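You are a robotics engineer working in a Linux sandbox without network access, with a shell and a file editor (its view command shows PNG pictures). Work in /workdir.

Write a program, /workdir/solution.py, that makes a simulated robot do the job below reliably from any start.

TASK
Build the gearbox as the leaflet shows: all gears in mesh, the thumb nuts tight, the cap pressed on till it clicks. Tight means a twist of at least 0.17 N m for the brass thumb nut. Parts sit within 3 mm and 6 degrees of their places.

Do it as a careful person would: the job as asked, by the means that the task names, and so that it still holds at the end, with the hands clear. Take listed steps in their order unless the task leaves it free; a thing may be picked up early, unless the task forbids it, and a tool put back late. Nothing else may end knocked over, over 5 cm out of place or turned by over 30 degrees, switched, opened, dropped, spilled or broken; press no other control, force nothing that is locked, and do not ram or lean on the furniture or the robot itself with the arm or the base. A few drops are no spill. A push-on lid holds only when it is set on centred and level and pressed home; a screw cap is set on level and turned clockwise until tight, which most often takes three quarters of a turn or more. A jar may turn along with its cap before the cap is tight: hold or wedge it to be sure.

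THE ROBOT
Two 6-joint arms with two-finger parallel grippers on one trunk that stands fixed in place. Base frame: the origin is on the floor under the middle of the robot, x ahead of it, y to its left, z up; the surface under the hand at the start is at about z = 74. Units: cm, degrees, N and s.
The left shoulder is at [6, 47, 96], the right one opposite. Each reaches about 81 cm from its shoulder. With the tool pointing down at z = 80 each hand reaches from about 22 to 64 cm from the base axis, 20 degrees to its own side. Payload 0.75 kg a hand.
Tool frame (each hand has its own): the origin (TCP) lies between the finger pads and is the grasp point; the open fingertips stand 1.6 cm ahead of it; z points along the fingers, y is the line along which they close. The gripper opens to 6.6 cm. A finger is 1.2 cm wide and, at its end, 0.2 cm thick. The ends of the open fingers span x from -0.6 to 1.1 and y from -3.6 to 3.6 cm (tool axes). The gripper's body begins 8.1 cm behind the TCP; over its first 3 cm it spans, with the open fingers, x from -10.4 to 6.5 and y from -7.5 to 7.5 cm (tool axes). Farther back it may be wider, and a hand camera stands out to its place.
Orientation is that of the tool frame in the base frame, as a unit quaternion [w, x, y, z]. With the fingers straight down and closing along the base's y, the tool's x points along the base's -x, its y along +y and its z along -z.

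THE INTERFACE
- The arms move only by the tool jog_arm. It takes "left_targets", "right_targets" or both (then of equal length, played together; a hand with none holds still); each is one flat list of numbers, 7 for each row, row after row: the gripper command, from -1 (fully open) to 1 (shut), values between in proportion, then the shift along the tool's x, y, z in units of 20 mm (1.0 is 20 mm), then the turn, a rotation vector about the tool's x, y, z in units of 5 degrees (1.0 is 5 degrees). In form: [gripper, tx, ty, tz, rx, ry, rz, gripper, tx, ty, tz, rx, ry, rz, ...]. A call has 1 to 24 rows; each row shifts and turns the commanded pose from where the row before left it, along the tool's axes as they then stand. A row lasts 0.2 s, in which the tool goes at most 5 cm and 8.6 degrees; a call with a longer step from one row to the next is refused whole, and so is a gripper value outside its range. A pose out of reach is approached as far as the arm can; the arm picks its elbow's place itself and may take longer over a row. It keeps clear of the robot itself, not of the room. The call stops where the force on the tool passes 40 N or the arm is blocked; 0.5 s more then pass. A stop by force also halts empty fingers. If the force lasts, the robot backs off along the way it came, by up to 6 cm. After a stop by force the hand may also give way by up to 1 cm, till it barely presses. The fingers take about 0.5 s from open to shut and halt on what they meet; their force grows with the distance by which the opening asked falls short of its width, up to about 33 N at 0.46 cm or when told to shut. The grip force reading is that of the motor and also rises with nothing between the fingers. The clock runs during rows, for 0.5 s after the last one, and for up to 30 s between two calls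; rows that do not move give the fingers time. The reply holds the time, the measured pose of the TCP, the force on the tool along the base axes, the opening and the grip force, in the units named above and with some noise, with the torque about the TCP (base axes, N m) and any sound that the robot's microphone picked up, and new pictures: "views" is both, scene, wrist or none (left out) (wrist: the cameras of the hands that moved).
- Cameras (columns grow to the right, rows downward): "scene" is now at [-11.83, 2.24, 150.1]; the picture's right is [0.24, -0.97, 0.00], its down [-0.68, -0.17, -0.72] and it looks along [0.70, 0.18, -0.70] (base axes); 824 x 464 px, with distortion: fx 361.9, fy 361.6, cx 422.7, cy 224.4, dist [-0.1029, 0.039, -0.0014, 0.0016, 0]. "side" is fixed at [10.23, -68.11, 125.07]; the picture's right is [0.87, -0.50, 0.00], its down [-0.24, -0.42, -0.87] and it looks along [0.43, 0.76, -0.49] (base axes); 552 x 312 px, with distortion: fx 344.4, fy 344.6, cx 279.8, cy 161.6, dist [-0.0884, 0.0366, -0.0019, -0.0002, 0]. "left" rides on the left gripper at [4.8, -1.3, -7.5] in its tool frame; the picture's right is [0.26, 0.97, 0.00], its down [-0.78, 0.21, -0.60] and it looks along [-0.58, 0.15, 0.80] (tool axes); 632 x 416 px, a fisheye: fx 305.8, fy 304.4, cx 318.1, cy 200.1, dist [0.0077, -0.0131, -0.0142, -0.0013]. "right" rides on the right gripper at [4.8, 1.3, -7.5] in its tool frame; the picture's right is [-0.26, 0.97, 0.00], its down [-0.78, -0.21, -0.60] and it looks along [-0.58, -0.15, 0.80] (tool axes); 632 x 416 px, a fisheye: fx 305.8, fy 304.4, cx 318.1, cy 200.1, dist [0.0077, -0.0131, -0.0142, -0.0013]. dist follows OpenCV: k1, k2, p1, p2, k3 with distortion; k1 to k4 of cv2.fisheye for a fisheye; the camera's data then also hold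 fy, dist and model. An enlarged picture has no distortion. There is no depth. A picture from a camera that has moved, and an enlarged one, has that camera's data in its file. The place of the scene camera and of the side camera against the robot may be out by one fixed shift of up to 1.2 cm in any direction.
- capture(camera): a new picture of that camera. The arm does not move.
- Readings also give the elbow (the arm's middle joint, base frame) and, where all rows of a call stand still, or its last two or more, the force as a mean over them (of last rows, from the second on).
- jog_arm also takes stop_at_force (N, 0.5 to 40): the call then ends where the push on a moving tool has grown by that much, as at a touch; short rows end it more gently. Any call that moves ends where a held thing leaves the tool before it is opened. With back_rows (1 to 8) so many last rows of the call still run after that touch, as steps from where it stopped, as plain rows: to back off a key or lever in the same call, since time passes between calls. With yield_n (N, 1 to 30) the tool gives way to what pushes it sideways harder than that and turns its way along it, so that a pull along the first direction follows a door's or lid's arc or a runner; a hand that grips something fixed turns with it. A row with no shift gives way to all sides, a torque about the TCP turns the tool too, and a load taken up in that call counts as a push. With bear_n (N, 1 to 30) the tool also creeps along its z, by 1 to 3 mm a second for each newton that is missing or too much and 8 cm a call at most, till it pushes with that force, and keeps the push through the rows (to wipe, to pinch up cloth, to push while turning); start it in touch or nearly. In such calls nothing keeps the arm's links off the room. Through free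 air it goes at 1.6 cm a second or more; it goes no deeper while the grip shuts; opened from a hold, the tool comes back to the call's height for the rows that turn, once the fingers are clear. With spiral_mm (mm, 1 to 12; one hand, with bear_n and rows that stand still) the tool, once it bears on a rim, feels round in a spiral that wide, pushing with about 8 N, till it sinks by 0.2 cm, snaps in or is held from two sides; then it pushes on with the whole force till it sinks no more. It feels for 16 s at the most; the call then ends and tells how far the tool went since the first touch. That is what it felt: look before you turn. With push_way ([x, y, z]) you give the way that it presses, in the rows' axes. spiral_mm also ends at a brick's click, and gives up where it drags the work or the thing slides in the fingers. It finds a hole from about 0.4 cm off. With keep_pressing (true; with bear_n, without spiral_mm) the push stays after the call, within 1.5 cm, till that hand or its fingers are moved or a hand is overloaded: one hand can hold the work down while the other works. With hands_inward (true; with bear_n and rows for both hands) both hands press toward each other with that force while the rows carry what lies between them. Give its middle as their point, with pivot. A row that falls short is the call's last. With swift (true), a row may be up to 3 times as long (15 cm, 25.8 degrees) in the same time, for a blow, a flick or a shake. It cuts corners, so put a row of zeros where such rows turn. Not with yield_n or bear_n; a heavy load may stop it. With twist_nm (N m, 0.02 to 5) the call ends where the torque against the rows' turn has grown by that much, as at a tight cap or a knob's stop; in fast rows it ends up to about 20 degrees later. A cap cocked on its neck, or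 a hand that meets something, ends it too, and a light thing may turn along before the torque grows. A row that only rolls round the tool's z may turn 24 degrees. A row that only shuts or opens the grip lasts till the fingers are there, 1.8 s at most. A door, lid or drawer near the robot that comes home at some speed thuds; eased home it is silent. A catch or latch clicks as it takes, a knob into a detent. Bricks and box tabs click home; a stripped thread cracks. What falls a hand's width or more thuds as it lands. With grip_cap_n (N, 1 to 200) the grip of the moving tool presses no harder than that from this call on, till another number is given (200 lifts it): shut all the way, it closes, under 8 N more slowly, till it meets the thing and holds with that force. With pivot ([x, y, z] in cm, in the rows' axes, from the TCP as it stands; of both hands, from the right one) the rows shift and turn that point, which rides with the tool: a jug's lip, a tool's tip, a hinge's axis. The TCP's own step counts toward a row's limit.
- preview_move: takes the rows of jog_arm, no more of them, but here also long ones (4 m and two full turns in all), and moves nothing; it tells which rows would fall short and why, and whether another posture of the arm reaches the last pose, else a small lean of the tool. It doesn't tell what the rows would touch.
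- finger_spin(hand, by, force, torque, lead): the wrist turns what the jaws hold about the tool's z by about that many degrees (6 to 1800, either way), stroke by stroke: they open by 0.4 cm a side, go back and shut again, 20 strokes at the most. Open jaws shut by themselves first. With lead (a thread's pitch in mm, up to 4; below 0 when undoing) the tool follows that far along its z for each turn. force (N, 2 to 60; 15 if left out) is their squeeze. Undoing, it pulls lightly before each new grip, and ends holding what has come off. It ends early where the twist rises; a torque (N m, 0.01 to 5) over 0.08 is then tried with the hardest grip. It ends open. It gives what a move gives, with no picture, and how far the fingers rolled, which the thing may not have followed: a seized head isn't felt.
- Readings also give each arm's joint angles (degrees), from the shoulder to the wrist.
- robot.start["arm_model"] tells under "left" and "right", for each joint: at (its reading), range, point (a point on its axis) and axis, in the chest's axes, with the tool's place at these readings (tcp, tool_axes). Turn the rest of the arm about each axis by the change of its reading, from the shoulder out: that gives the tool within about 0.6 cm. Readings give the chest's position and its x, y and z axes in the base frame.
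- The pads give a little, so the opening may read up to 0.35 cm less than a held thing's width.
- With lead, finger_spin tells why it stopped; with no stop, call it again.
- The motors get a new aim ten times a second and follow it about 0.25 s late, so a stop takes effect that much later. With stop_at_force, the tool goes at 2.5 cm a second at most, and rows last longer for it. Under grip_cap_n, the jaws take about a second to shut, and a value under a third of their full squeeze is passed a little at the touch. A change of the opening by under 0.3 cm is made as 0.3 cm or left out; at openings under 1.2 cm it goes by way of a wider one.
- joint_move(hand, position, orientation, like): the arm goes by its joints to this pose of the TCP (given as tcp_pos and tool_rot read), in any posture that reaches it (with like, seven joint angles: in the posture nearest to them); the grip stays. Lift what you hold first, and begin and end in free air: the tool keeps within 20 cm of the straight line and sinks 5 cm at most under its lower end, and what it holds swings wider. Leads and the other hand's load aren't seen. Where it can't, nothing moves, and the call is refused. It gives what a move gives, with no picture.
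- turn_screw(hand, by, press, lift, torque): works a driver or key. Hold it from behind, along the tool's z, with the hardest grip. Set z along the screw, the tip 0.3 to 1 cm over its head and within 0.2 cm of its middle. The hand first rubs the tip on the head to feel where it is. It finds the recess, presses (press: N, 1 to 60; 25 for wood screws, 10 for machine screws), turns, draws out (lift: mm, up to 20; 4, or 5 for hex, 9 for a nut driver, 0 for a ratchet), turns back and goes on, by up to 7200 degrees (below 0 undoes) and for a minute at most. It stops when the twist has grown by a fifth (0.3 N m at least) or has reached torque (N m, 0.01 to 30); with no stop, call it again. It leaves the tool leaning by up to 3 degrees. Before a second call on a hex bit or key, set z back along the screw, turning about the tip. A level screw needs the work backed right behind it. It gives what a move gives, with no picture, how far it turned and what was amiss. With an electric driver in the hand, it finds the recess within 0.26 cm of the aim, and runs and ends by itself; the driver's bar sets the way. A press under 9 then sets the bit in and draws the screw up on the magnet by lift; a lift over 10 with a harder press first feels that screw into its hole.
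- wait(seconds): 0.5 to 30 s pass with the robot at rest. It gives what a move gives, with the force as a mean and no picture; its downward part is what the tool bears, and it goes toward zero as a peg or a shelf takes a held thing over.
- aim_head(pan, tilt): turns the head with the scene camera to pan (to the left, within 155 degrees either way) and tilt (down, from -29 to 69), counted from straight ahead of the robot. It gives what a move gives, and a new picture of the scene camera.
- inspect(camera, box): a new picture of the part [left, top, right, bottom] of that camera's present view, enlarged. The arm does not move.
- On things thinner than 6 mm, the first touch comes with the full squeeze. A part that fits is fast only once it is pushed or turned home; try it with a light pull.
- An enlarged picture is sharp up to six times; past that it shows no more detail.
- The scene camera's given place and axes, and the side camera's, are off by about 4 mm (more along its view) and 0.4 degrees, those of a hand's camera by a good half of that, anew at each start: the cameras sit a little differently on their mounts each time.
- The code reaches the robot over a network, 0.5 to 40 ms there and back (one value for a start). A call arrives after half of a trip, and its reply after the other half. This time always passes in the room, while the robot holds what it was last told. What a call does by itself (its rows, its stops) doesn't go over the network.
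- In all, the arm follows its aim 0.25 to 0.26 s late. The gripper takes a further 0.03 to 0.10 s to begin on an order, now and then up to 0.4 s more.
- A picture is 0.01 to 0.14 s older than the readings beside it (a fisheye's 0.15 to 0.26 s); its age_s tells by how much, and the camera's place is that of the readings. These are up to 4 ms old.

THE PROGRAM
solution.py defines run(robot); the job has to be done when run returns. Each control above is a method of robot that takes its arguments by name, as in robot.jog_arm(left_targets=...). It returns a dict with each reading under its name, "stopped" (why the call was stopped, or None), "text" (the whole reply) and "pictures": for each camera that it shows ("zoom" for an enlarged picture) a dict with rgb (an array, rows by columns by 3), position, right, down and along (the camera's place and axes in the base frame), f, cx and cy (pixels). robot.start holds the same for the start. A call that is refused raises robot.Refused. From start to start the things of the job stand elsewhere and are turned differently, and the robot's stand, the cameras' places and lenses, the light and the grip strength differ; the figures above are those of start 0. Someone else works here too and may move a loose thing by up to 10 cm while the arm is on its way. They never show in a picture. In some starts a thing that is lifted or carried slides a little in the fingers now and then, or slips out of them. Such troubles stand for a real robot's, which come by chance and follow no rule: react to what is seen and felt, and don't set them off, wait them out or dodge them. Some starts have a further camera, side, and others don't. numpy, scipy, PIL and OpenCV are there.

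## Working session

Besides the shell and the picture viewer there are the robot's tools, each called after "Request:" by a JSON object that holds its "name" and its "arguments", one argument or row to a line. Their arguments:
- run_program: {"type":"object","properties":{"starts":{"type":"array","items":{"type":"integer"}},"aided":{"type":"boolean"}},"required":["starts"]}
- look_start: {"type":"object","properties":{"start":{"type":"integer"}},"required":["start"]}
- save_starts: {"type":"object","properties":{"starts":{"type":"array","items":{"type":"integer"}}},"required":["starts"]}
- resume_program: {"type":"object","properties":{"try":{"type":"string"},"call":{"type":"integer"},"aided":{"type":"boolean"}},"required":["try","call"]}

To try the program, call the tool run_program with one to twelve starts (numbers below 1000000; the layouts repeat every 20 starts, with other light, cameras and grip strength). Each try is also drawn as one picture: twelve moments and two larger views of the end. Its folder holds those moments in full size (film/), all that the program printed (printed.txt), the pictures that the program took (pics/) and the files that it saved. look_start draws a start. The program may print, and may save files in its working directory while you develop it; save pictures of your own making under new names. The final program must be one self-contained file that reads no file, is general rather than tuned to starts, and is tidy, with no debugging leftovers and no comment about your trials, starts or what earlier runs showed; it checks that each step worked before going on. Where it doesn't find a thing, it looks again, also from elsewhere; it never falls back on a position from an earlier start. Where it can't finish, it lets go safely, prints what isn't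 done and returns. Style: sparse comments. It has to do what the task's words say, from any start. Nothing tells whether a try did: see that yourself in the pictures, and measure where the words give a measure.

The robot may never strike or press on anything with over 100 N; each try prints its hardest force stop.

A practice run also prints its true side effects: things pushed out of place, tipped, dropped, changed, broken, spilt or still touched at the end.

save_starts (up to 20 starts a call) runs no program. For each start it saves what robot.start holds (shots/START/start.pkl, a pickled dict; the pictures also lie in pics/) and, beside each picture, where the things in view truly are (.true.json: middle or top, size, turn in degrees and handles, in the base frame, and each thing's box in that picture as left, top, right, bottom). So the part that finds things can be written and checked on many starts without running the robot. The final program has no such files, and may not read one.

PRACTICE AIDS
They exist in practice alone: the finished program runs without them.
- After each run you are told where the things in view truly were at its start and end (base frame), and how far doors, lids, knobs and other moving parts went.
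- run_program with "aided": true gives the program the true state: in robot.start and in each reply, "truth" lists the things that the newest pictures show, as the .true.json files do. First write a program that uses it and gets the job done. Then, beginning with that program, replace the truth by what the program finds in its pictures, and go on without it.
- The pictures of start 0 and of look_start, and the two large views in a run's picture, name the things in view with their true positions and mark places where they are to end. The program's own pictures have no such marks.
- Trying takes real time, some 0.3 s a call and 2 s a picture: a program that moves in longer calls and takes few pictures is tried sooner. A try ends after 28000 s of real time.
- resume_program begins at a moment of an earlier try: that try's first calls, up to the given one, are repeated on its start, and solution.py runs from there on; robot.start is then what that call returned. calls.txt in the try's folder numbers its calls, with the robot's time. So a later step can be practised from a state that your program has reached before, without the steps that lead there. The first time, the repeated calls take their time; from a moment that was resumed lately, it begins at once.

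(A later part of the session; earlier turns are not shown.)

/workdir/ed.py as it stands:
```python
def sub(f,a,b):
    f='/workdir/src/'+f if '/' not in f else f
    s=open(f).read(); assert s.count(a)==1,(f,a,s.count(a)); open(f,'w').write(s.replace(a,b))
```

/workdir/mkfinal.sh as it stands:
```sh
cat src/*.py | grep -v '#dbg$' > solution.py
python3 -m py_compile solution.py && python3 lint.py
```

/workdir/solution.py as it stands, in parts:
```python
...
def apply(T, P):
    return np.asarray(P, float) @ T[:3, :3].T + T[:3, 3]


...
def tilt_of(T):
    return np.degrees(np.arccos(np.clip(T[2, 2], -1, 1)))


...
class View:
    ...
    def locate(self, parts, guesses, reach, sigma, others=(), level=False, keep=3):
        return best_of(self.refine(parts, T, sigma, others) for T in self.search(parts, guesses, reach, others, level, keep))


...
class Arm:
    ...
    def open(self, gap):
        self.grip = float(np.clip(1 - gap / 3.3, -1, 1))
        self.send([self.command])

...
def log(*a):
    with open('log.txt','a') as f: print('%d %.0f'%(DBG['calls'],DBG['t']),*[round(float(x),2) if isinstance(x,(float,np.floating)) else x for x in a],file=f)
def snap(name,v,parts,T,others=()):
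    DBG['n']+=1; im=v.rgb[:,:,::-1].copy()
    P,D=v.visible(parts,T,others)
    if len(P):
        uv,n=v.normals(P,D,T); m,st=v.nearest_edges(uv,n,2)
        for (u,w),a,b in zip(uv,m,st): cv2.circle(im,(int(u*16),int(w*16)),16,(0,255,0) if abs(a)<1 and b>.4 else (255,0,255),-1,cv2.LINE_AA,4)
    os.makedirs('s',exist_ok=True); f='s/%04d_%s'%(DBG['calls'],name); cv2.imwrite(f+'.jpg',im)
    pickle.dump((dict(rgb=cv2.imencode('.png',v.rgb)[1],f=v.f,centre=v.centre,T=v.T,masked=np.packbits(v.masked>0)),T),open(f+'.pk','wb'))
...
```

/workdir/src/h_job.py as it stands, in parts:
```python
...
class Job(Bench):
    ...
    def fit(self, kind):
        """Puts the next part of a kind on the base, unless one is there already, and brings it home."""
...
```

View /workdir/runs/072_start233/film.png

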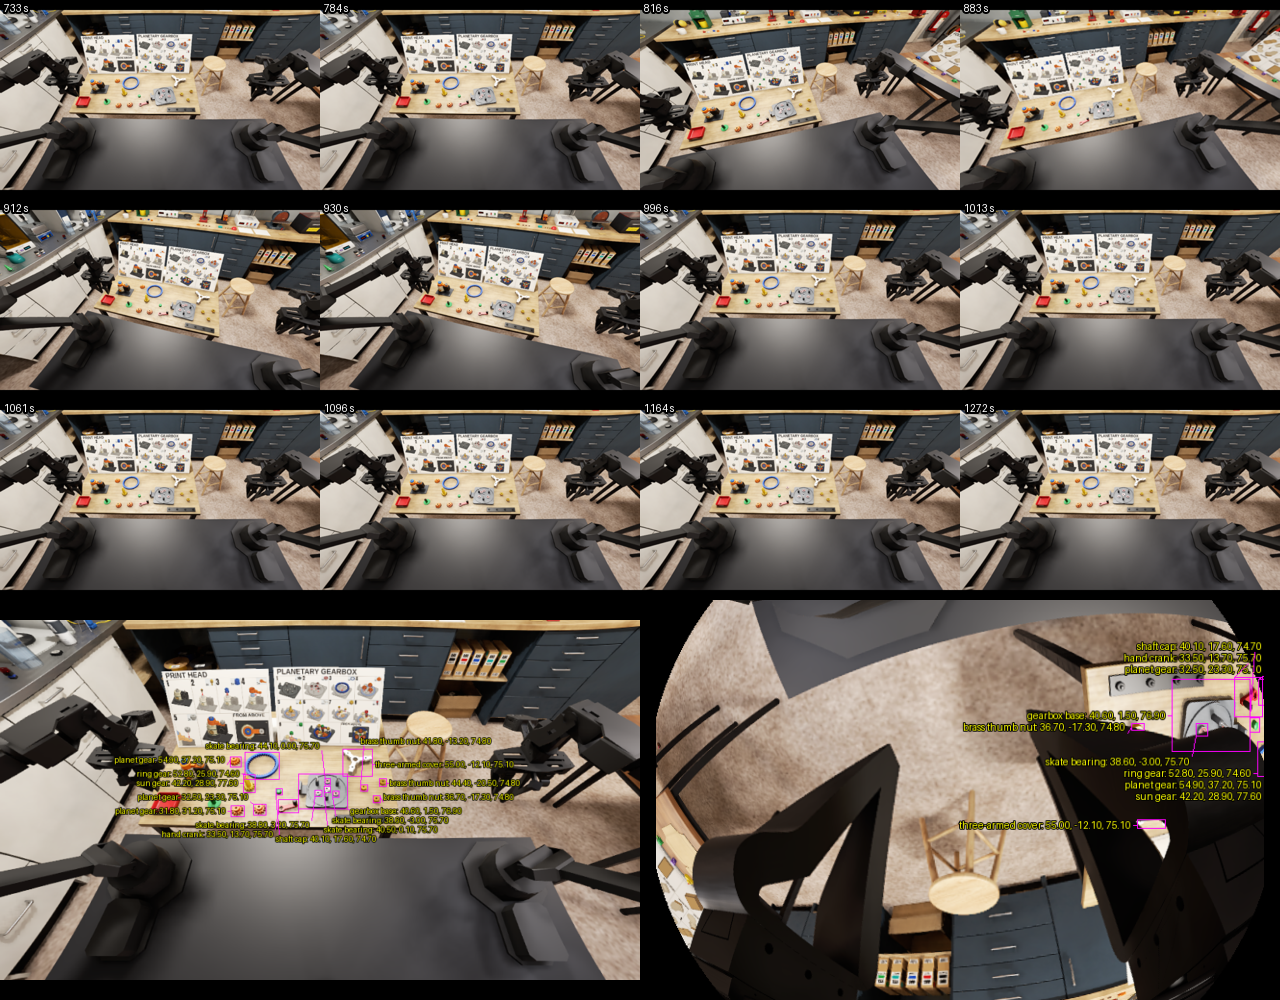

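```bash
cd /workdir; sh mkfinal.sh; wc -l solution.py; awk 'length>125' solution.py | wc -l; grep -nE "dbg|pickle|open\(|truth|snap\(|checkpoint|log\(" solution.py; python -m py_compile solution.py && cp solution.py bak/solution_073.py && rm -rf bak/src_073 && cp -r src bak/src_073; diff bak/solution_061.py solution.py | head -150; uptime
```

```text
unused arg hides eye
undefined set()
2132 lines; longest 125 ; >125: 0
2131 solution.py
0
646:    def open(self, gap):
1188:        arm.open(2.4)
1374:        arm.open(arm.gap + 1.0)
1529:                arm.open(arm.gap + 0.8)
1820:        arm.open(fitting.press_gap)
1900:        arm.open(NUT_GAP)
1937:            arm.open(NUT_GAP)
271c271
<     crank, cap, nut = (SHAPES[kind].layers for kind in ('crank', 'cap', 'nut'))
---
>     bearing, crank, cap, nut = (SHAPES[kind].layers for kind in ('bearing', 'crank', 'cap', 'nut'))
272a273
>                 bearing=Shape(0.12, *bearing, *[Layer(0, 0.01, 'b', *face.outlines) for face in bearing]),
309c310,311
<                crank=Topple((-90, 90), (5, 0, 2.2), 1.48), cap=Topple((90, 180), 0.65 * Z, 2.0))
---
>                crank=Topple((-90, 90), (5, 0, 2.2), 1.48), cap=Topple((90, 180), 0.65 * Z, 2.0),
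>                bearing=Topple((), 0.35 * Z, 2.2))
855,858c857,862
<         dark = np.uint8(self.tinted(0, 0, 180, 0, 1, 0.01, 0.45) & (self.cells[..., 0] > 48))
<         lines = cv2.HoughLinesP(dark - opened(dark, 8, 8), 1, np.pi / 360, 60, minLineLength=72, maxLineGap=5)
<         feet = np.zeros(self.SIZE, np.uint8)
<         for u0, v0, u1, v1 in [] if lines is None else lines.reshape(-1, 4):
---
>         feet, lines = np.zeros(self.SIZE, np.uint8), []
>         for shade in (0.45, 0.55):
>             dark = np.uint8(self.tinted(0, 0, 180, 0, 1, 0.01, shade) & (self.cells[..., 0] > 48))
>             found = cv2.HoughLinesP(dark - opened(dark, 8, 8), 1, np.pi / 360, 60, minLineLength=72, maxLineGap=5)
>             lines += [] if found is None else list(found.reshape(-1, 4))
>         for u0, v0, u1, v1 in lines:
1124a1129,1131
>     def missing(self, kind):
>         return len(self.of_kind(kind) + self.on_table(kind)) < COUNTS[kind]
> 
1217,1218c1224,1225
<         if sought and not self.on_table(sought):
<             taken[1:] = [(part.place, 1.0) for part in self.loose]
---
>         if sought and self.missing(sought):
>             taken[1:] = [(part.place, 3.0 if part.kind == sought else 1.0) for part in self.loose]
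1436c1443,1444
<         middle = np.r_[part.middle[:2], self.table]
---
>         lowest = apply(part.T, part.shape.corners)[:, 2].min()
>         middle = np.r_[part.middle[:2], lowest if lowest > self.table + 0.8 else self.table]
1444,1446c1452,1454
<     def look_over(self, part):
<         """Brings a hand over a part that may have toppled and gives its tilt."""
<         over, points = np.r_[part.middle[:2], self.table + 8.5], self.obstacles()
---
>     def hover(self, place, height, sides=(0, 40, -40)):
>         """Brings a hand that high over a place on the table, turned to one of these sides, and gives its arm."""
>         over, points = np.r_[place[:2], self.table + height], self.obstacles()
1448c1456
<         for arm, turn, lean in product(self.arms, (0, 40, -40), LEANS + (40,)):
---
>         for arm, turn, lean in product(self.arms, sides, LEANS + (40,)):
1453c1461
<             raise Setback(f'the {part.kind} is out of reach')
---
>             raise Setback('no hand gets there to look')
1457c1465
<         return self.see_fallen(arm, part, (0,) + self.tilts(part.kind), 3)
---
>         return arm
1509c1517
<             tilt = self.look_over(part)
---
>             tilt = self.see_fallen(self.hover(part.middle, 8.5), part, (0,) + self.tilts(part.kind), 3)
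1686,1688c1694,1695
<         for sought, aim in product((None, kind), HEAD_AIMS):
<             if not self.on_table(kind):
<                 self.survey(aim=aim, sought=sought)
---
>         if not self.on_table(kind):
>             self.look_for(kind)
1774a1782,1788
>     def threaded(self, arm, seat):
>         """Whether a small part has gone down its guide rather than up in the fingers."""
>         fitting = FITTINGS[self.load.kind]
>         with suppress(Setback):
>             self.in_hand(arm)
>         return (inv(self.rig.base @ seat) @ arm.tool @ arm.held)[2, 3] < (fitting.entry + fitting.entered) / 2
> 
1792,1793c1806,1808
<             if arm.over(goal, foot) < fitting.entered and (arm.beside(goal, foot) < stray or not fitting.release):
<                 return seat
---
>             if arm.over(goal, foot) < fitting.entered:
>                 if not fitting.release or arm.beside(goal, foot) < stray and self.threaded(arm, seat):
>                     return seat
1968a1984,2021
>     def stray_fit(self, view, guesses, reach, level):
>         """Fits a bearing other than those on the pins to a picture."""
>         shape = FALLEN['bearing']
>         view.cover([Solid(apply(part.T, shape.corners)) for part in self.fitted], self.rig.base, 0.05)
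>         fit = view.locate([(shape, np.eye(4))], guesses, reach, [0.4, 0.4, 0.5, 6, 6, 0.01], level=level, keep=10)
>         return fit
> 
>     def stray_bearing(self):
>         """A bearing that is seen from two sides to lie on the base off its pin, or None."""
>         leans = [rot(tilt * heading(a)) for tilt in range(0, 91, 15) for a in range(0, 360 if tilt else 1, 20)]
>         rests = [pose(level * Z) @ resting(FALLEN['bearing'], R) for level in (1.2, 2) for R in leans]
>         swings = [pose(R=rot(swing)) for swing in product(*[(-8, -4, 0, 4, 8)] * 2, [0])]
>         places, suspects = np.c_[np.vstack([(0, 0), circle(4.2, n=6)]), np.zeros(7)], []
>         for side in (-50, 50, 0, -50):
>             arm = self.hover(self.rig.base[:3, 3], 9, (side, side / 2))
>             view = self.see_base(arm)
>             fit = best_of(self.stray_fit(arm.look(T[:3, 3], 2.6), [T @ swing for swing in swings], 0.6, False)
>                           for T in suspects)
>             if fit.support > 0.45 and min(norm(apply(inv(self.rig.base), fit.T[:3, 3])[:2] - p) for p in PINS) > 0.5:
>                 return Part('bearing', settled(fit.T))
>             fits = [self.stray_fit(view, [pose(p) @ T for T in rests], 2.4, True) for p in apply(self.rig.base, places)]
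>             suspects = [fit.T for fit in fits if fit.support > 0.45]
> 
>     def look_for(self, kind):
>         """Seeks a missing part from other sides; a bearing that lies loose on the base is put back on the table."""
>         for sought, aim in product((None, kind), HEAD_AIMS):
>             if self.missing(kind):
>                 self.survey(aim=aim, sought=sought)
>         part = kind == 'bearing' and self.missing(kind) and self.stray_bearing()
>         if part:
>             print('a bearing lies loose on the base')
>             self.loose.append(part)
>             if tilt_of(part.T) < 12:
>                 self.relay(part, self.rig.base[:3, 3])
>             else:
>                 self.turn_over(part, tilt_of(part.T))
>             self.survey()
> 
1972,1973d2024
<         if sum(part.kind == kind for part in self.loose + self.fitted) == COUNTS[kind]:
<             self.pending = None
1975a2027,2031
>         if self.pending and self.missing(kind):
>             if self.check(self.revisit(self.pending).arm, self.pending, self.seat) == np.inf:
>                 self.look_for(kind)
>         if not self.missing(kind):
>             self.pending = None
 01:28:12 up  3:23,  0 users,  load average: 0.18, 0.05, 0.01
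```

```bash
cd /workdir; python - <<'E'
from ed import sub
sub('h_job.py', """        fit = view.locate([(shape, np.eye(4))], guesses, reach, [0.4, 0.4, 0.5, 6, 6, 0.01], level=level, keep=10)
        log(' stray', level, fit.support, apply(fit.T, 0.35 * Z), tilt_of(fit.T))  #dbg
        snap('stray', view, [(shape, np.eye(4))], fit.T)  #dbg
        return fit
""", """        return view.locate([(shape, np.eye(4))], guesses, reach, [0.4, 0.4, 0.5, 6, 6, 0.01], level=level, keep=10)
""")
E
sh mkfinal.sh; python -m py_compile solution.py && cp solution.py bak/solution_073.py && rm -rf bak/src_073 && cp -r src bak/src_073; grep -n -A3 "def best_of" solution.py; grep -n "#" solution.py; head -20 solution.py
```

```text
unused arg hides eye
undefined set()
2131 lines; longest 125 ; >125: 0
335:def best_of(fits):
336-    return max(fits, key=lambda fit: fit.support, default=Fit(np.eye(4), 0.0, np.zeros((6, 6))))
337-
338-
307:# The turns about its x axis in which a part can lie, and the place and width at which it is taken then.
830:    # hue and its tolerance, least and most saturation, least and most brightness against the table
1553:# The seat's height on the base; over it, where a part meets its guide, counts as entered, is let go and counts as home;
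1554:# how far it may stray on the way down; the opening and the height on the part for pressing it home.
"""Builds the planetary gearbox: bearings, ring, planets, sun, cover, thumb nuts, crank, cap.

Units are cm, degrees and N. A pose is a 4 x 4 matrix; a part's origin is the middle of its foot.
"""
from collections import namedtuple
from contextlib import suppress
from functools import lru_cache
from itertools import product

import cv2
import numpy as np
from scipy.spatial import ConvexHull, cKDTree
from scipy.spatial.transform import Rotation

X, Y, Z = np.eye(3)
TIP = 1.6
Fit = namedtuple('Fit', 'T support information')


def rot(v):
```

Request:
{"name": "run_program", "arguments": {
  "starts": [236,237,238,239,240,241,242,243,244,245,246,247],
  "aided": false
}}

```text
start 236: the program ran to its end; ended at 1496 s after 1166 calls; force stops 0; side effects: none; picture: runs/073_start236/film.png
truly, at the start (base frame, cm): gearbox base middle [53.6, 2.3, 76.9], turned -92.0 degrees; skate bearing middle [30.8, -4.2, 75.5], turned -80.0 degrees; skate bearing middle [31.7, -9.5, 75.5], turned -80.0 degrees; skate bearing middle [32.6, -14.8, 75.5], turned -80.0 degrees; skate bearing middle [33.6, -20.1, 75.5], turned -80.0 degrees; ring gear middle [51.0, 21.0, 74.6], turned -90.0 degrees; planet gear middle [29.9, 26.2, 75.1], turned -91.0 degrees; planet gear middle [41.3, -0.1, 75.1], turned -160.0 degrees; planet gear middle [32.6, 8.9, 75.1], turned 114.0 degrees; sun gear middle [50.7, 33.4, 77.6], turned -167.0 degrees; three-armed cover middle [54.2, -22.7, 75.1], turned 28.0 degrees; hand crank middle [40.0, 10.7, 75.7], turned -105.0 degrees; brass thumb nut middle [59.0, -9.9, 74.8], turned -13.0 degrees; brass thumb nut middle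 [54.7, -11.7, 74.8], turned 83.0 degrees; brass thumb nut middle [40.0, -20.9, 74.8], turned 18.0 degrees; shaft cap middle [41.4, -10.3, 74.7], turned -51.0 degrees
truly, at the end (base frame, cm): gearbox base middle [39.9, 0.0, 76.9], turned -97.0 degrees; skate bearing middle [37.6, -4.3, 75.7], turned 37.0 degrees; skate bearing middle [38.3, 1.9, 75.7], turned -54.0 degrees; ring gear middle [39.8, -1.4, 75.8], turned -168.0 degrees; planet gear middle [43.4, -1.8, 76.5], turned -55.0 degrees; planet gear middle [37.6, -4.2, 76.5], turned 126.0 degrees; planet gear middle [38.3, 1.9, 76.5], turned 127.0 degrees; sun gear middle [39.8, -1.3, 78.9], turned 145.0 degrees; three-armed cover middle [40.3, -2.5, 77.6], turned 24.0 degrees; hand crank middle [41.6, -2.6, 82.3], turned -35.0 degrees; brass thumb nut middle [42.3, 2.0, 79.5], turned 10.0 degrees; brass thumb nut middle [35.6, -0.9, 79.5], turned 84.0 degrees; brass thumb nut middle [41.4, -5.2, 79.5], turned 43.0 degrees; shaft cap middle [39.8, -1.3, 82.4], turned -126.0 degrees; burnt nozzle middle [35.0, 35.5, 76.4], turned -90.0 degrees; nozzle stand middle [35.0, 35.5, 75.2], turned -90.0 degrees
setback: the crank is not where it was
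setback: the bearing is not where it was
nut tightened to 0.24 N m
nut tightened to 0.26 N m
nut tightened to 0.21 N m
the gearbox is built

start 237: the program ran to its end; ended at 1450 s after 1164 calls; force stops 0; side effects: none; picture: runs/073_start237/film.png
truly, at the start (base frame, cm): gearbox base middle [50.5, -7.6, 76.9], turned -90.0 degrees; skate bearing middle [30.1, -19.9, 75.5], turned -89.0 degrees; skate bearing middle [30.3, -25.3, 75.5], turned -89.0 degrees; skate bearing middle [30.4, -30.7, 75.5], turned -89.0 degrees; skate bearing middle [30.5, -36.1, 75.5], turned -89.0 degrees; ring gear middle [52.4, 11.7, 74.6], turned -101.0 degrees; planet gear middle [31.7, 10.1, 75.1], turned -110.0 degrees; planet gear middle [31.1, -9.3, 75.1], turned 58.0 degrees; planet gear middle [39.9, 8.8, 75.1], turned -55.0 degrees; sun gear middle [39.8, 18.9, 77.6], turned 15.0 degrees; three-armed cover middle [55.1, -32.3, 75.1], turned 10.0 degrees; hand crank middle [38.0, -4.6, 75.7], turned -85.0 degrees; brass thumb nut middle [37.7, -17.3, 74.8], turned 82.0 degrees; brass thumb nut middle [55.6, -22.8, 74.8], turned 152.0 degrees; brass thumb nut middle [42.4, -23.8, 74.8], turned -84.0 degrees; shaft cap middle [46.6, -22.2, 74.7], turned 60.0 degrees
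truly, at the end (base frame, cm): gearbox base middle [35.7, -0.3, 76.9], turned -106.0 degrees; skate bearing middle [38.7, -2.6, 75.7], turned -61.0 degrees; skate bearing middle [32.7, -4.1, 75.6], turned -30.0 degrees; skate bearing middle [35.3, -1.6, 75.6], turned -91.0 degrees; skate bearing middle [34.5, 1.9, 75.7], turned -45.0 degrees; ring gear middle [35.3, -1.6, 75.8], turned -97.0 degrees; planet gear middle [34.5, 1.9, 76.5], turned -63.0 degrees; planet gear middle [38.7, -2.7, 76.5], turned 57.0 degrees; planet gear middle [32.7, -4.1, 76.4], turned -123.0 degrees; sun gear middle [35.3, -1.6, 78.9], turned -16.0 degrees; three-armed cover middle [36.2, -0.6, 77.6], turned 134.0 degrees; hand crank middle [33.6, -3.2, 82.3], turned -136.0 degrees; brass thumb nut middle [36.3, -5.7, 79.5], turned 91.0 degrees; brass thumb nut middle [38.3, 1.3, 79.5], turned 176.0 degrees; brass thumb nut middle [31.3, -0.4, 79.5], turned -101.0 degrees; shaft cap middle [35.2, -1.6, 82.4], turned 75.0 degrees
setback: stopped in row 4 (right hand): the held thing left the tool; the commanded pose is now the measured one
nut tightened to 0.25 N m
nut tightened to 0.29 N m
nut tightened to 0.26 N m
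the gearbox is built

start 238: the program ran to its end; ended at 1519 s after 1247 calls; force stops 0; side effects: none; picture: runs/073_start238/film.png
truly, at the start (base frame, cm): gearbox base middle [52.2, 1.0, 76.9], turned -2.0 degrees; skate bearing middle [29.5, -2.2, 75.5], turned -82.0 degrees; skate bearing middle [30.2, -7.6, 75.5], turned -82.0 degrees; skate bearing middle [31.0, -12.9, 75.5], turned -82.0 degrees; skate bearing middle [31.7, -18.3, 75.5], turned -82.0 degrees; ring gear middle [52.0, 28.5, 74.6], turned -139.0 degrees; planet gear middle [36.6, 28.9, 75.1], turned 101.0 degrees; planet gear middle [32.8, 20.1, 75.1], turned -177.0 degrees; planet gear middle [32.6, 6.9, 75.1], turned 53.0 degrees; sun gear middle [39.2, 22.0, 77.6], turned -90.0 degrees; three-armed cover middle [52.3, -20.6, 75.1], turned -68.0 degrees; hand crank middle [39.7, 12.6, 75.7], turned -80.0 degrees; brass thumb nut middle [49.7, -9.6, 74.8], turned 4.0 degrees; brass thumb nut middle [40.1, -18.6, 74.8], turned -74.0 degrees; brass thumb nut middle [38.0, -23.9, 74.8], turned -95.0 degrees; shaft cap middle [38.5, 4.8, 74.7], turned -5.0 degrees
truly, at the end (base frame, cm): gearbox base middle [38.7, 2.4, 76.9], turned 6.0 degrees; skate bearing middle [37.1, 0.5, 75.7], turned -31.0 degrees; skate bearing middle [43.3, 1.1, 75.8], turned -109.0 degrees; skate bearing middle [40.0, 2.6, 75.7], turned -75.0 degrees; skate bearing middle [39.7, 6.2, 75.6], turned -59.0 degrees; ring gear middle [40.0, 2.5, 75.8], turned -144.0 degrees; planet gear middle [43.3, 1.1, 76.6], turned 110.0 degrees; planet gear middle [37.1, 0.5, 76.5], turned 171.0 degrees; planet gear middle [39.7, 6.1, 76.4], turned 81.0 degrees; sun gear middle [40.1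, 2.5, 78.9], turned -115.0 degrees; three-armed cover middle [40.2, 1.3, 77.6], turned 6.0 degrees; hand crank middle [41.5, 0.6, 82.3], turned -55.0 degrees; brass thumb nut middle [40.5, -1.6, 79.5], turned -8.0 degrees; brass thumb nut middle [36.2, 4.3, 79.5], turned -69.0 degrees; brass thumb nut middle [43.5, 5.0, 79.5], turned -141.0 degrees; shaft cap middle [40.2, 2.4, 82.4], turned -13.0 degrees
nut tightened to 0.26 N m
nut tightened to 0.26 N m
nut tightened to 0.28 N m
the gearbox is built

start 239: the program ran to its end; ended at 1806 s after 1470 calls; force stops 0; side effects: none; picture: runs/073_start239/film.png
truly, at the start (base frame, cm): gearbox base middle [55.5, -2.6, 76.9], turned -90.0 degrees; skate bearing middle [42.5, -13.8, 75.5], turned -87.0 degrees; skate bearing middle [42.8, -19.2, 75.5], turned -87.0 degrees; skate bearing middle [43.1, -24.6, 75.5], turned -87.0 degrees; skate bearing middle [43.5, -30.0, 75.5], turned -87.0 degrees; ring gear middle [56.5, 16.6, 74.6], turned -160.0 degrees; planet gear middle [40.3, 22.4, 75.1], turned 110.0 degrees; planet gear middle [39.7, -7.1, 75.1], turned 94.0 degrees; planet gear middle [37.3, 5.5, 75.1], turned -68.0 degrees; sun gear middle [39.0, -1.2, 77.6], turned 175.0 degrees; three-armed cover middle [55.0, -27.7, 75.1], turned 33.0 degrees; hand crank middle [43.3, 8.7, 75.7], turned -87.0 degrees; brass thumb nut middle [64.5, -15.2, 74.8], turned 28.0 degrees; brass thumb nut middle [53.4, -16.7, 74.8], turned -26.0 degrees; brass thumb nut middle [58.8, -16.4, 74.8], turned -12.0 degrees; shaft cap middle [37.7, 14.5, 74.7], turned -130.0 degrees
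truly, at the end (base frame, cm): gearbox base middle [41.3, 3.0, 76.9], turned -120.0 degrees; skate bearing middle [37.5, 0.0, 75.6], turned -29.0 degrees; skate bearing middle [43.7, 0.0, 75.7], turned -90.0 degrees; skate bearing middle [40.6, 1.8, 75.7], turned -11.0 degrees; skate bearing middle [40.6, 5.4, 75.7], turned -58.0 degrees; ring gear middle [40.6, 1.8, 75.8], turned -171.0 degrees; planet gear middle [40.6, 5.4, 76.5], turned 132.0 degrees; planet gear middle [43.7, 0.0, 76.5], turned 101.0 degrees; planet gear middle [37.4, 0.0, 76.4], turned -138.0 degrees; sun gear middle [40.6, 1.8, 78.9], turned -176.0 degrees; three-armed cover middle [41.7, 2.5, 77.6], turned 120.0 degrees; hand crank middle [41.9, -0.1, 82.3], turned -56.0 degrees; brass thumb nut middle [44.2, 3.9, 79.5], turned 39.0 degrees; brass thumb nut middle [40.6, -2.4, 79.5], turned -24.0 degrees; brass thumb nut middle [36.9, 3.9, 79.5], turned -19.0 degrees; shaft cap middle [40.6, 1.8, 82.4], turned -95.0 degrees
setback: the planet does not go in
setback: the sun has turned in the fingers
nut tightened to 0.25 N m
setback: stopped in row 1 (left hand): the held thing left the tool; the commanded pose is now the measured one
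nut tightened to 0.26 N m
nut tightened to 0.23 N m
the gearbox is built

start 240: the program ran to its end; ended at 1410 s after 1110 calls; force stops 1, the hardest at 40 N; side effects: none; picture: runs/073_start240/film.png
truly, at the start (base frame, cm): gearbox base middle [52.5, 2.8, 76.9], turned -104.0 degrees; skate bearing middle [29.9, -6.8, 75.5], turned -71.0 degrees; skate bearing middle [31.7, -11.9, 75.5], turned -71.0 degrees; skate bearing middle [33.5, -17.0, 75.5], turned -71.0 degrees; skate bearing middle [35.3, -22.1, 75.5], turned -71.0 degrees; ring gear middle [53.2, 27.1, 74.6], turned 171.0 degrees; planet gear middle [30.5, 26.7, 75.1], turned -82.0 degrees; planet gear middle [37.0, 27.5, 75.1], turned -81.0 degrees; planet gear middle [32.6, 5.6, 75.1], turned -35.0 degrees; sun gear middle [40.6, 20.7, 77.6], turned -95.0 degrees; three-armed cover middle [50.9, -17.4, 75.1], turned 94.0 degrees; hand crank middle [31.3, 18.1, 75.7], turned 144.0 degrees; brass thumb nut middle [39.9, 11.8, 74.8], turned -129.0 degrees; brass thumb nut middle [32.6, -27.4, 74.8], turned -22.0 degrees; brass thumb nut middle [41.7, -15.5, 74.8], turned 31.0 degrees; shaft cap middle [47.5, -26.7, 74.7], turned -155.0 degrees
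truly, at the end (base frame, cm): gearbox base middle [39.3, 1.0, 76.9], turned -84.0 degrees; skate bearing middle [38.0, -3.7, 75.7], turned -111.0 degrees; skate bearing middle [37.3, 2.6, 75.7], turned -80.0 degrees; skate bearing middle [43.1, 0.0, 75.7], turned -10.0 degrees; skate bearing middle [39.5, -0.4, 75.6], turned -45.0 degrees; ring gear middle [39.4, -0.4, 75.8], turned 84.0 degrees; planet gear middle [43.0, 0.0, 76.5], turned -47.0 degrees; planet gear middle [38.0, -3.7, 76.5], turned -76.0 degrees; planet gear middle [37.4, 2.5, 76.5], turned -44.0 degrees; sun gear middle [39.5, -0.3, 78.9], turned -108.0 degrees; three-armed cover middle [40.3, -1.4, 77.6], turned 36.0 degrees; hand crank middle [37.9, 1.4, 82.3], turned 132.0 degrees; brass thumb nut middle [41.2, 3.5, 79.5], turned 98.0 degrees; brass thumb nut middle [41.9, -3.8, 79.5], turned 13.0 degrees; brass thumb nut middle [35.3, -0.8, 79.5], turned 7.0 degrees; shaft cap middle [39.5, -0.3, 82.4], turned -126.0 degrees
setback: the bearing is not where it was
nut tightened to 0.27 N m
nut tightened to 0.26 N m
nut tightened to 0.26 N m
the gearbox is built

start 241: the program ran to its end; ended at 1778 s after 1420 calls; force stops 0; side effects: none; picture: runs/073_start241/film.png
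truly, at the start (base frame, cm): gearbox base middle [52.4, -5.0, 76.9], turned -83.0 degrees; skate bearing middle [35.1, -16.4, 75.5], turned -96.0 degrees; skate bearing middle [34.6, -21.8, 75.5], turned -96.0 degrees; skate bearing middle [34.1, -27.2, 75.5], turned -96.0 degrees; skate bearing middle [33.5, -32.6, 75.5], turned -96.0 degrees; ring gear middle [51.8, 16.7, 74.6], turned -106.0 degrees; planet gear middle [31.8, 1.3, 75.1], turned -70.0 degrees; planet gear middle [30.3, -6.3, 75.1], turned -10.0 degrees; planet gear middle [37.6, -7.2, 75.1], turned 24.0 degrees; sun gear middle [37.8, 18.5, 77.6], turned -90.0 degrees; three-armed cover middle [52.2, -29.7, 75.1], turned -89.0 degrees; hand crank middle [38.4, 3.8, 75.7], turned -103.0 degrees; brass thumb nut middle [44.0, -19.8, 74.8], turned -115.0 degrees; brass thumb nut middle [42.4, -36.7, 74.8], turned 113.0 degrees; brass thumb nut middle [42.8, -31.9, 74.8], turned -18.0 degrees; shaft cap middle [36.1, 11.0, 74.7], turned 23.0 degrees
truly, at the end (base frame, cm): gearbox base middle [35.1, 0.2, 76.9], turned -102.0 degrees; skate bearing middle [38.3, -2.0, 75.7], turned -74.0 degrees; skate bearing middle [32.3, -3.9, 75.7], turned -30.0 degrees; skate bearing middle [33.7, 2.2, 75.7], turned -87.0 degrees; skate bearing middle [34.8, -1.2, 75.7], turned -80.0 degrees; ring gear middle [34.8, -1.2, 75.8], turned -92.0 degrees; planet gear middle [38.3, -2.0, 76.5], turned -85.0 degrees; planet gear middle [33.7, 2.3, 76.5], turned -25.0 degrees; planet gear middle [32.3, -3.8, 76.5], turned 95.0 degrees; sun gear middle [34.8, -1.2, 78.9], turned -166.0 degrees; three-armed cover middle [35.2, -2.4, 77.6], turned 17.0 degrees; hand crank middle [36.5, -2.9, 82.3], turned -46.0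 degrees; brass thumb nut middle [36.0, -5.2, 79.5], turned -66.0 degrees; brass thumb nut middle [37.6, 1.9, 79.5], turned -173.0 degrees; brass thumb nut middle [30.7, -0.3, 79.5], turned -65.0 degrees; shaft cap middle [34.9, -1.3, 82.4], turned 67.0 degrees
setback: stopped in row 17 (right hand): the held thing left the tool; the commanded pose is now the measured one
nut tightened to 0.27 N m
nut tightened to 0.27 N m
nut tightened to 0.26 N m
setback: the hand does not come to rest in line
the gearbox is built

start 242: the program ran to its end; ended at 1475 s after 1162 calls; force stops 0; side effects: none; picture: runs/073_start242/film.png
truly, at the start (base frame, cm): gearbox base middle [50.5, 3.9, 76.9], turned -90.0 degrees; skate bearing middle [29.7, -7.0, 75.5], turned -91.0 degrees; skate bearing middle [29.7, -12.4, 75.5], turned -91.0 degrees; skate bearing middle [29.6, -17.8, 75.5], turned -91.0 degrees; skate bearing middle [29.5, -23.2, 75.5], turned -91.0 degrees; ring gear middle [52.6, 22.8, 74.6], turned -77.0 degrees; planet gear middle [35.9, 27.5, 75.1], turned -89.0 degrees; planet gear middle [31.9, 13.0, 75.1], turned -108.0 degrees; planet gear middle [37.6, 5.2, 75.1], turned -151.0 degrees; sun gear middle [39.5, 20.3, 77.6], turned -107.0 degrees; three-armed cover middle [49.5, -16.6, 75.1], turned 175.0 degrees; hand crank middle [38.8, -3.1, 75.7], turned -74.0 degrees; brass thumb nut middle [39.7, -11.5, 74.8], turned -20.0 degrees; brass thumb nut middle [60.7, -23.6, 74.8], turned 109.0 degrees; brass thumb nut middle [38.2, -23.0, 74.8], turned -137.0 degrees; shaft cap middle [61.5, -15.0, 74.7], turned 53.0 degrees
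truly, at the end (base frame, cm): gearbox base middle [39.3, 0.6, 76.9], turned -86.0 degrees; skate bearing middle [37.9, -4.0, 75.7], turned -131.0 degrees; skate bearing middle [37.4, 2.2, 75.7], turned -100.0 degrees; skate bearing middle [43.0, -0.5, 75.7], turned -41.0 degrees; skate bearing middle [39.4, -0.8, 75.7], turned -131.0 degrees; ring gear middle [39.4, -0.7, 75.8], turned -146.0 degrees; planet gear middle [37.9, -3.9, 76.5], turned -72.0 degrees; planet gear middle [37.4, 2.2, 76.5], turned -132.0 degrees; planet gear middle [43.0, -0.5, 76.5], turned -161.0 degrees; sun gear middle [39.5, -0.8, 78.9], turned -145.0 degrees; three-armed cover middle [40.1, 0.4, 77.6], turned 154.0 degrees; hand crank middle [39.7, -3.1, 82.3], turned -85.0 degrees; brass thumb nut middle [35.3, -1.0, 79.5], turned -81.0 degrees; brass thumb nut middle [41.3, 3.0, 79.5], turned 136.0 degrees; brass thumb nut middle [41.8, -4.2, 79.5], turned -149.0 degrees; shaft cap middle [39.5, -0.8, 82.4], turned 103.0 degrees
setback: the planet is not where it was
nut tightened to 0.28 N m
nut tightened to 0.29 N m
nut tightened to 0.34 N m
the gearbox is built

start 243: the program ran to its end; ended at 1488 s after 1152 calls; force stops 0; side effects: none; picture: runs/073_start243/film.png
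truly, at the start (base frame, cm): gearbox base middle [51.7, 2.3, 76.9], turned -88.0 degrees; skate bearing middle [30.5, -7.6, 75.5], turned -80.0 degrees; skate bearing middle [31.5, -12.9, 75.5], turned -80.0 degrees; skate bearing middle [32.4, -18.3, 75.5], turned -80.0 degrees; skate bearing middle [33.4, -23.6, 75.5], turned -80.0 degrees; ring gear middle [52.8, 19.9, 74.6], turned -89.0 degrees; planet gear middle [40.8, 28.3, 75.1], turned 59.0 degrees; planet gear middle [57.7, 32.7, 75.1], turned -105.0 degrees; planet gear middle [33.3, 13.9, 75.1], turned 77.0 degrees; sun gear middle [34.9, 3.2, 77.6], turned 131.0 degrees; three-armed cover middle [53.5, -17.2, 75.1], turned -81.0 degrees; hand crank middle [40.0, 12.6, 75.7], turned -95.0 degrees; brass thumb nut middle [41.1, -13.8, 74.8], turned 34.0 degrees; brass thumb nut middle [40.2, -20.8, 74.8], turned 165.0 degrees; brass thumb nut middle [36.6, -28.5, 74.8], turned -178.0 degrees; shaft cap middle [40.6, -5.5, 74.7], turned -166.0 degrees
truly, at the end (base frame, cm): gearbox base middle [38.4, 0.5, 76.9], turned -80.0 degrees; skate bearing middle [37.4, -4.3, 75.7], turned -112.0 degrees; skate bearing middle [36.3, 1.8, 75.7], turned -82.0 degrees; skate bearing middle [42.1, -0.3, 75.7], turned -86.0 degrees; skate bearing middle [38.6, -0.9, 75.7], turned -120.0 degrees; ring gear middle [38.6, -1.0, 75.8], turned -180.0 degrees; planet gear middle [42.1, -0.3, 76.5], turned 56.0 degrees; planet gear middle [37.4, -4.3, 76.5], turned -122.0 degrees; planet gear middle [36.3, 1.8, 76.5], turned 57.0 degrees; sun gear middle [38.7, -0.9, 78.9], turned 128.0 degrees; three-armed cover middle [37.3, -1.2, 77.6], turned -80.0 degrees; hand crank middle [40.1, -2.7, 82.3], turned -51.0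 degrees; brass thumb nut middle [34.5, -1.7, 79.5], turned 25.0 degrees; brass thumb nut middle [41.3, -4.1, 79.5], turned -156.0 degrees; brass thumb nut middle [40.0, 3.0, 79.5], turned -113.0 degrees; shaft cap middle [38.7, -0.9, 82.4], turned -173.0 degrees
nut tightened to 0.30 N m
nut tightened to 0.27 N m
nut tightened to 0.26 N m
the gearbox is built

start 244: the program ran to its end; ended at 1723 s after 1351 calls; force stops 2, the hardest at 41 N; side effects: none; picture: runs/073_start244/film.png
truly, at the start (base frame, cm): gearbox base middle [55.5, -1.4, 76.9], turned -91.0 degrees; skate bearing middle [34.9, -12.5, 75.5], turned -83.0 degrees; skate bearing middle [35.6, -17.9, 75.5], turned -83.0 degrees; skate bearing middle [36.3, -23.2, 75.5], turned -83.0 degrees; skate bearing middle [37.0, -28.6, 75.5], turned -83.0 degrees; ring gear middle [57.2, 20.0, 74.6], turned -108.0 degrees; planet gear middle [36.8, 21.6, 75.1], turned -73.0 degrees; planet gear middle [38.3, 14.9, 75.1], turned -85.0 degrees; planet gear middle [38.1, -4.2, 75.1], turned 145.0 degrees; sun gear middle [43.9, 21.6, 77.6], turned -87.0 degrees; three-armed cover middle [53.0, -22.6, 75.1], turned -86.0 degrees; hand crank middle [44.8, 6.5, 75.7], turned -97.0 degrees; brass thumb nut middle [64.3, -15.1, 74.8], turned 166.0 degrees; brass thumb nut middle [48.2, -33.1, 74.8], turned -46.0 degrees; brass thumb nut middle [42.6, -15.0, 74.8], turned -172.0 degrees; shaft cap middle [43.6, -27.0, 74.7], turned 154.0 degrees
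truly, at the end (base frame, cm): gearbox base middle [40.7, 2.2, 76.9], turned -105.0 degrees; skate bearing middle [37.8, -1.7, 75.7], turned -9.0 degrees; skate bearing middle [43.8, -0.1, 75.6], turned -100.0 degrees; skate bearing middle [40.3, 0.8, 75.7], turned 9.0 degrees; skate bearing middle [39.4, 4.3, 75.6], turned -19.0 degrees; ring gear middle [40.3, 0.8, 75.8], turned -94.0 degrees; planet gear middle [43.8, -0.1, 76.4], turned -58.0 degrees; planet gear middle [39.4, 4.3, 76.4], turned -28.0 degrees; planet gear middle [37.8, -1.7, 76.5], turned 152.0 degrees; sun gear middle [40.3, 0.8, 78.9], turned -105.0 degrees; three-armed cover middle [40.7, -0.4, 77.6], turned 15.0 degrees; hand crank middle [41.9, -0.7, 82.3], turned -45.0 degrees; brass thumb nut middle [36.3, 1.9, 79.5], turned 178.0 degrees; brass thumb nut middle [43.3, 3.8, 79.5], turned -67.0 degrees; brass thumb nut middle [41.4, -3.2, 79.5], turned 136.0 degrees; shaft cap middle [40.3, 0.9, 82.4], turned -139.0 degrees
setback: the cover is not on its seat
nut tightened to 0.29 N m
nut tightened to 0.27 N m
nut tightened to 0.29 N m
the gearbox is built

start 245: the program ran to its end; ended at 1875 s after 1403 calls; force stops 0; side effects: none; picture: runs/073_start245/film.png
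truly, at the start (base frame, cm): gearbox base middle [46.5, 4.8, 76.9], turned -79.0 degrees; skate bearing middle [28.3, 2.7, 75.5], turned -100.0 degrees; skate bearing middle [27.3, -2.6, 75.5], turned -100.0 degrees; skate bearing middle [26.4, -7.9, 75.5], turned -100.0 degrees; skate bearing middle [25.4, -13.2, 75.5], turned -100.0 degrees; ring gear middle [49.1, 29.8, 74.6], turned 5.0 degrees; planet gear middle [27.0, 32.9, 75.1], turned -46.0 degrees; planet gear middle [26.5, 25.7, 75.1], turned -102.0 degrees; planet gear middle [26.7, 18.5, 75.1], turned -90.0 degrees; sun gear middle [35.4, 31.1, 77.6], turned 40.0 degrees; three-armed cover middle [43.0, -15.1, 75.1], turned 26.0 degrees; hand crank middle [34.3, 17.7, 75.7], turned -92.0 degrees; brass thumb nut middle [52.5, 18.7, 74.8], turned -65.0 degrees; brass thumb nut middle [28.8, 9.0, 74.8], turned 90.0 degrees; brass thumb nut middle [34.0, 10.5, 74.8], turned -117.0 degrees; shaft cap middle [54.3, -9.7, 74.7], turned 152.0 degrees
truly, at the end (base frame, cm): gearbox base middle [38.6, 1.1, 76.9], turned -77.0 degrees; skate bearing middle [37.9, -3.8, 75.7], turned -134.0 degrees; skate bearing middle [36.5, 2.3, 75.7], turned -135.0 degrees; skate bearing middle [42.5, 0.5, 75.8], turned -48.0 degrees; skate bearing middle [38.9, -0.3, 75.7], turned -155.0 degrees; ring gear middle [38.9, -0.3, 75.8], turned -79.0 degrees; planet gear middle [37.9, -3.7, 76.5], turned -9.0 degrees; planet gear middle [42.5, 0.5, 76.6], turned -67.0 degrees; planet gear middle [36.5, 2.4, 76.5], turned 171.0 degrees; sun gear middle [39.0, -0.4, 78.9], turned -10.0 degrees; three-armed cover middle [39.8, -1.3, 77.6], turned 43.0 degrees; hand crank middle [39.8, -2.5, 82.3], turned -70.0 degrees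; brass thumb nut middle [41.8, -3.4, 79.5], turned -99.0 degrees; brass thumb nut middle [40.2, 3.7, 79.5], turned -1.0 degrees; brass thumb nut middle [34.9, -1.2, 79.5], turned -89.0 degrees; shaft cap middle [39.0, -0.4, 82.4], turned -129.0 degrees
setback: the bearing does not go home
setback: the nut is not where it was
nut tightened to 0.26 N m
nut tightened to 0.28 N m
setback: the arm fell short
nut tightened to 0.25 N m
setback: the shaft leans
the gearbox is built

start 246: the program ran to its end; ended at 1611 s after 1217 calls; force stops 0; side effects: none; picture: runs/073_start246/film.png
truly, at the start (base frame, cm): gearbox base middle [51.8, -8.2, 76.9], turned -94.0 degrees; skate bearing middle [30.0, -19.7, 75.5], turned -89.0 degrees; skate bearing middle [30.1, -25.1, 75.5], turned -89.0 degrees; skate bearing middle [30.2, -30.5, 75.5], turned -89.0 degrees; skate bearing middle [30.3, -35.9, 75.5], turned -89.0 degrees; ring gear middle [51.3, 10.8, 74.6], turned -81.0 degrees; planet gear middle [47.2, 23.2, 75.1], turned 77.0 degrees; planet gear middle [31.6, -7.0, 75.1], turned 20.0 degrees; planet gear middle [38.6, -10.8, 75.1], turned 159.0 degrees; sun gear middle [31.6, 14.4, 77.6], turned 126.0 degrees; three-armed cover middle [51.3, -29.6, 75.1], turned -94.0 degrees; hand crank middle [38.3, 2.4, 75.7], turned 52.0 degrees; brass thumb nut middle [40.3, -37.5, 74.8], turned -148.0 degrees; brass thumb nut middle [60.4, -22.7, 74.8], turned -109.0 degrees; brass thumb nut middle [37.6, -30.1, 74.8], turned 60.0 degrees; shaft cap middle [37.5, -19.4, 74.7], turned -9.0 degrees
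truly, at the end (base frame, cm): gearbox base middle [35.8, -0.4, 76.9], turned -107.0 degrees; skate bearing middle [38.8, -2.8, 75.6], turned -61.0 degrees; skate bearing middle [32.7, -4.2, 75.7], turned -32.0 degrees; skate bearing middle [34.6, 1.8, 75.7], turned -46.0 degrees; skate bearing middle [35.4, -1.7, 75.7], turned -77.0 degrees; ring gear middle [35.4, -1.7, 75.8], turned -58.0 degrees; planet gear middle [34.6, 1.8, 76.5], turned 88.0 degrees; planet gear middle [32.7, -4.1, 76.5], turned 57.0 degrees; planet gear middle [38.8, -2.8, 76.4], turned 177.0 degrees; sun gear middle [35.4, -1.6, 78.9], turned 131.0 degrees; three-armed cover middle [35.7, -2.9, 77.6], turned 13.0 degrees; hand crank middle [36.2, 0.6, 82.3], turned 71.0 degrees; brass thumb nut middle [31.4, -0.4, 79.5], turned -155.0 degrees; brass thumb nut middle [38.5, 1.1, 79.5], turned -107.0 degrees; brass thumb nut middle [36.3, -5.8, 79.5], turned 80.0 degrees; shaft cap middle [35.5, -1.5, 82.4], turned 4.0 degrees
nut tightened to 0.25 N m
setback: the fingers lost the nut
nut tightened to 0.27 N m
nut tightened to 0.26 N m
the gearbox is built

start 247: the program ran to its end; ended at 1457 s after 1102 calls; force stops 0; side effects: none; picture: runs/073_start247/film.png
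truly, at the start (base frame, cm): gearbox base middle [51.4, -8.8, 76.9], turned -94.0 degrees; skate bearing middle [38.7, -25.4, 75.5], turned -110.0 degrees; skate bearing middle [36.8, -30.5, 75.5], turned -110.0 degrees; skate bearing middle [35.0, -35.5, 75.5], turned -110.0 degrees; skate bearing middle [33.1, -40.6, 75.5], turned -110.0 degrees; ring gear middle [52.4, 14.4, 74.6], turned 69.0 degrees; planet gear middle [31.2, 12.1, 75.1], turned -68.0 degrees; planet gear middle [37.7, 13.8, 75.1], turned 89.0 degrees; planet gear middle [31.9, -4.3, 75.1], turned -88.0 degrees; sun gear middle [31.9, -15.1, 77.6], turned 45.0 degrees; three-armed cover middle [49.5, -28.1, 75.1], turned 94.0 degrees; hand crank middle [38.3, -5.4, 75.7], turned -87.0 degrees; brass thumb nut middle [57.2, -41.1, 74.8], turned 70.0 degrees; brass thumb nut middle [60.7, -33.2, 74.8], turned -57.0 degrees; brass thumb nut middle [59.9, -25.1, 74.8], turned -31.0 degrees; shaft cap middle [30.2, 2.5, 74.7], turned 9.0 degrees
truly, at the end (base frame, cm): gearbox base middle [36.4, -0.5, 76.9], turned -100.0 degrees; skate bearing middle [33.8, -4.6, 75.7], turned -28.0 degrees; skate bearing middle [39.7, -2.5, 75.7], turned -72.0 degrees; skate bearing middle [34.9, 1.5, 75.6], turned -72.0 degrees; skate bearing middle [36.1, -1.8, 75.6], turned -76.0 degrees; ring gear middle [36.2, -1.9, 75.8], turned -23.0 degrees; planet gear middle [34.9, 1.5, 76.4], turned -62.0 degrees; planet gear middle [33.8, -4.6, 76.5], turned 89.0 degrees; planet gear middle [39.7, -2.5, 76.5], turned -63.0 degrees; sun gear middle [36.1, -1.8, 78.9], turned 57.0 degrees; three-armed cover middle [37.0, -0.8, 77.6], turned 140.0 degrees; hand crank middle [34.9, -3.7, 82.3], turned -123.0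 degrees; brass thumb nut middle [32.0, -1.1, 79.5], turned 17.0 degrees; brass thumb nut middle [37.6, -5.8, 79.5], turned 5.0 degrees; brass thumb nut middle [38.8, 1.4, 79.5], turned -8.0 degrees; shaft cap middle [36.1, -1.8, 82.4], turned 7.0 degrees
nut tightened to 0.26 N m
setback: the nut is not where it was
nut tightened to 0.26 N m
nut tightened to 0.28 N m
the gearbox is built
```

```bash
cd /workdir; cmp solution.py bak/solution_073.py && cmp solution.py runs/073_start236/solution.py && echo same; ls runs/073_start236 runs/073_start236/film; ls runs/073_start236/pics | tail -3; for s in 240 244; do grep -n -i "force" runs/073_start$s/calls.txt | grep -vi "stop_at" | head -5 | cut -c1-250; done; tail -3 runs/073_start245/calls.txt | cut -c1-200
python - <<'E'
from PIL import Image
ims=[Image.open(f'runs/073_start{s}/film.png') for s in range(236,248)]
print(ims[0].size)
E
```

```text
same
runs/073_start236:
calls.txt
film
film.png
pics
printed.txt
solution.py

runs/073_start236/film:
00_0s.png
01_53s.png
02_105s.png
03_173s.png
04_249s.png
05_368s.png
06_504s.png
07_659s.png
08_830s.png
09_1022s.png
10_1265s.png
11_1496s.png
990_zoom.png
994_zoom.json
994_zoom.png
1401 1870.1 s jog_arm
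1402 1874.1 s jog_arm
1403 1874.8 s joint_move
(1280, 1000)
```

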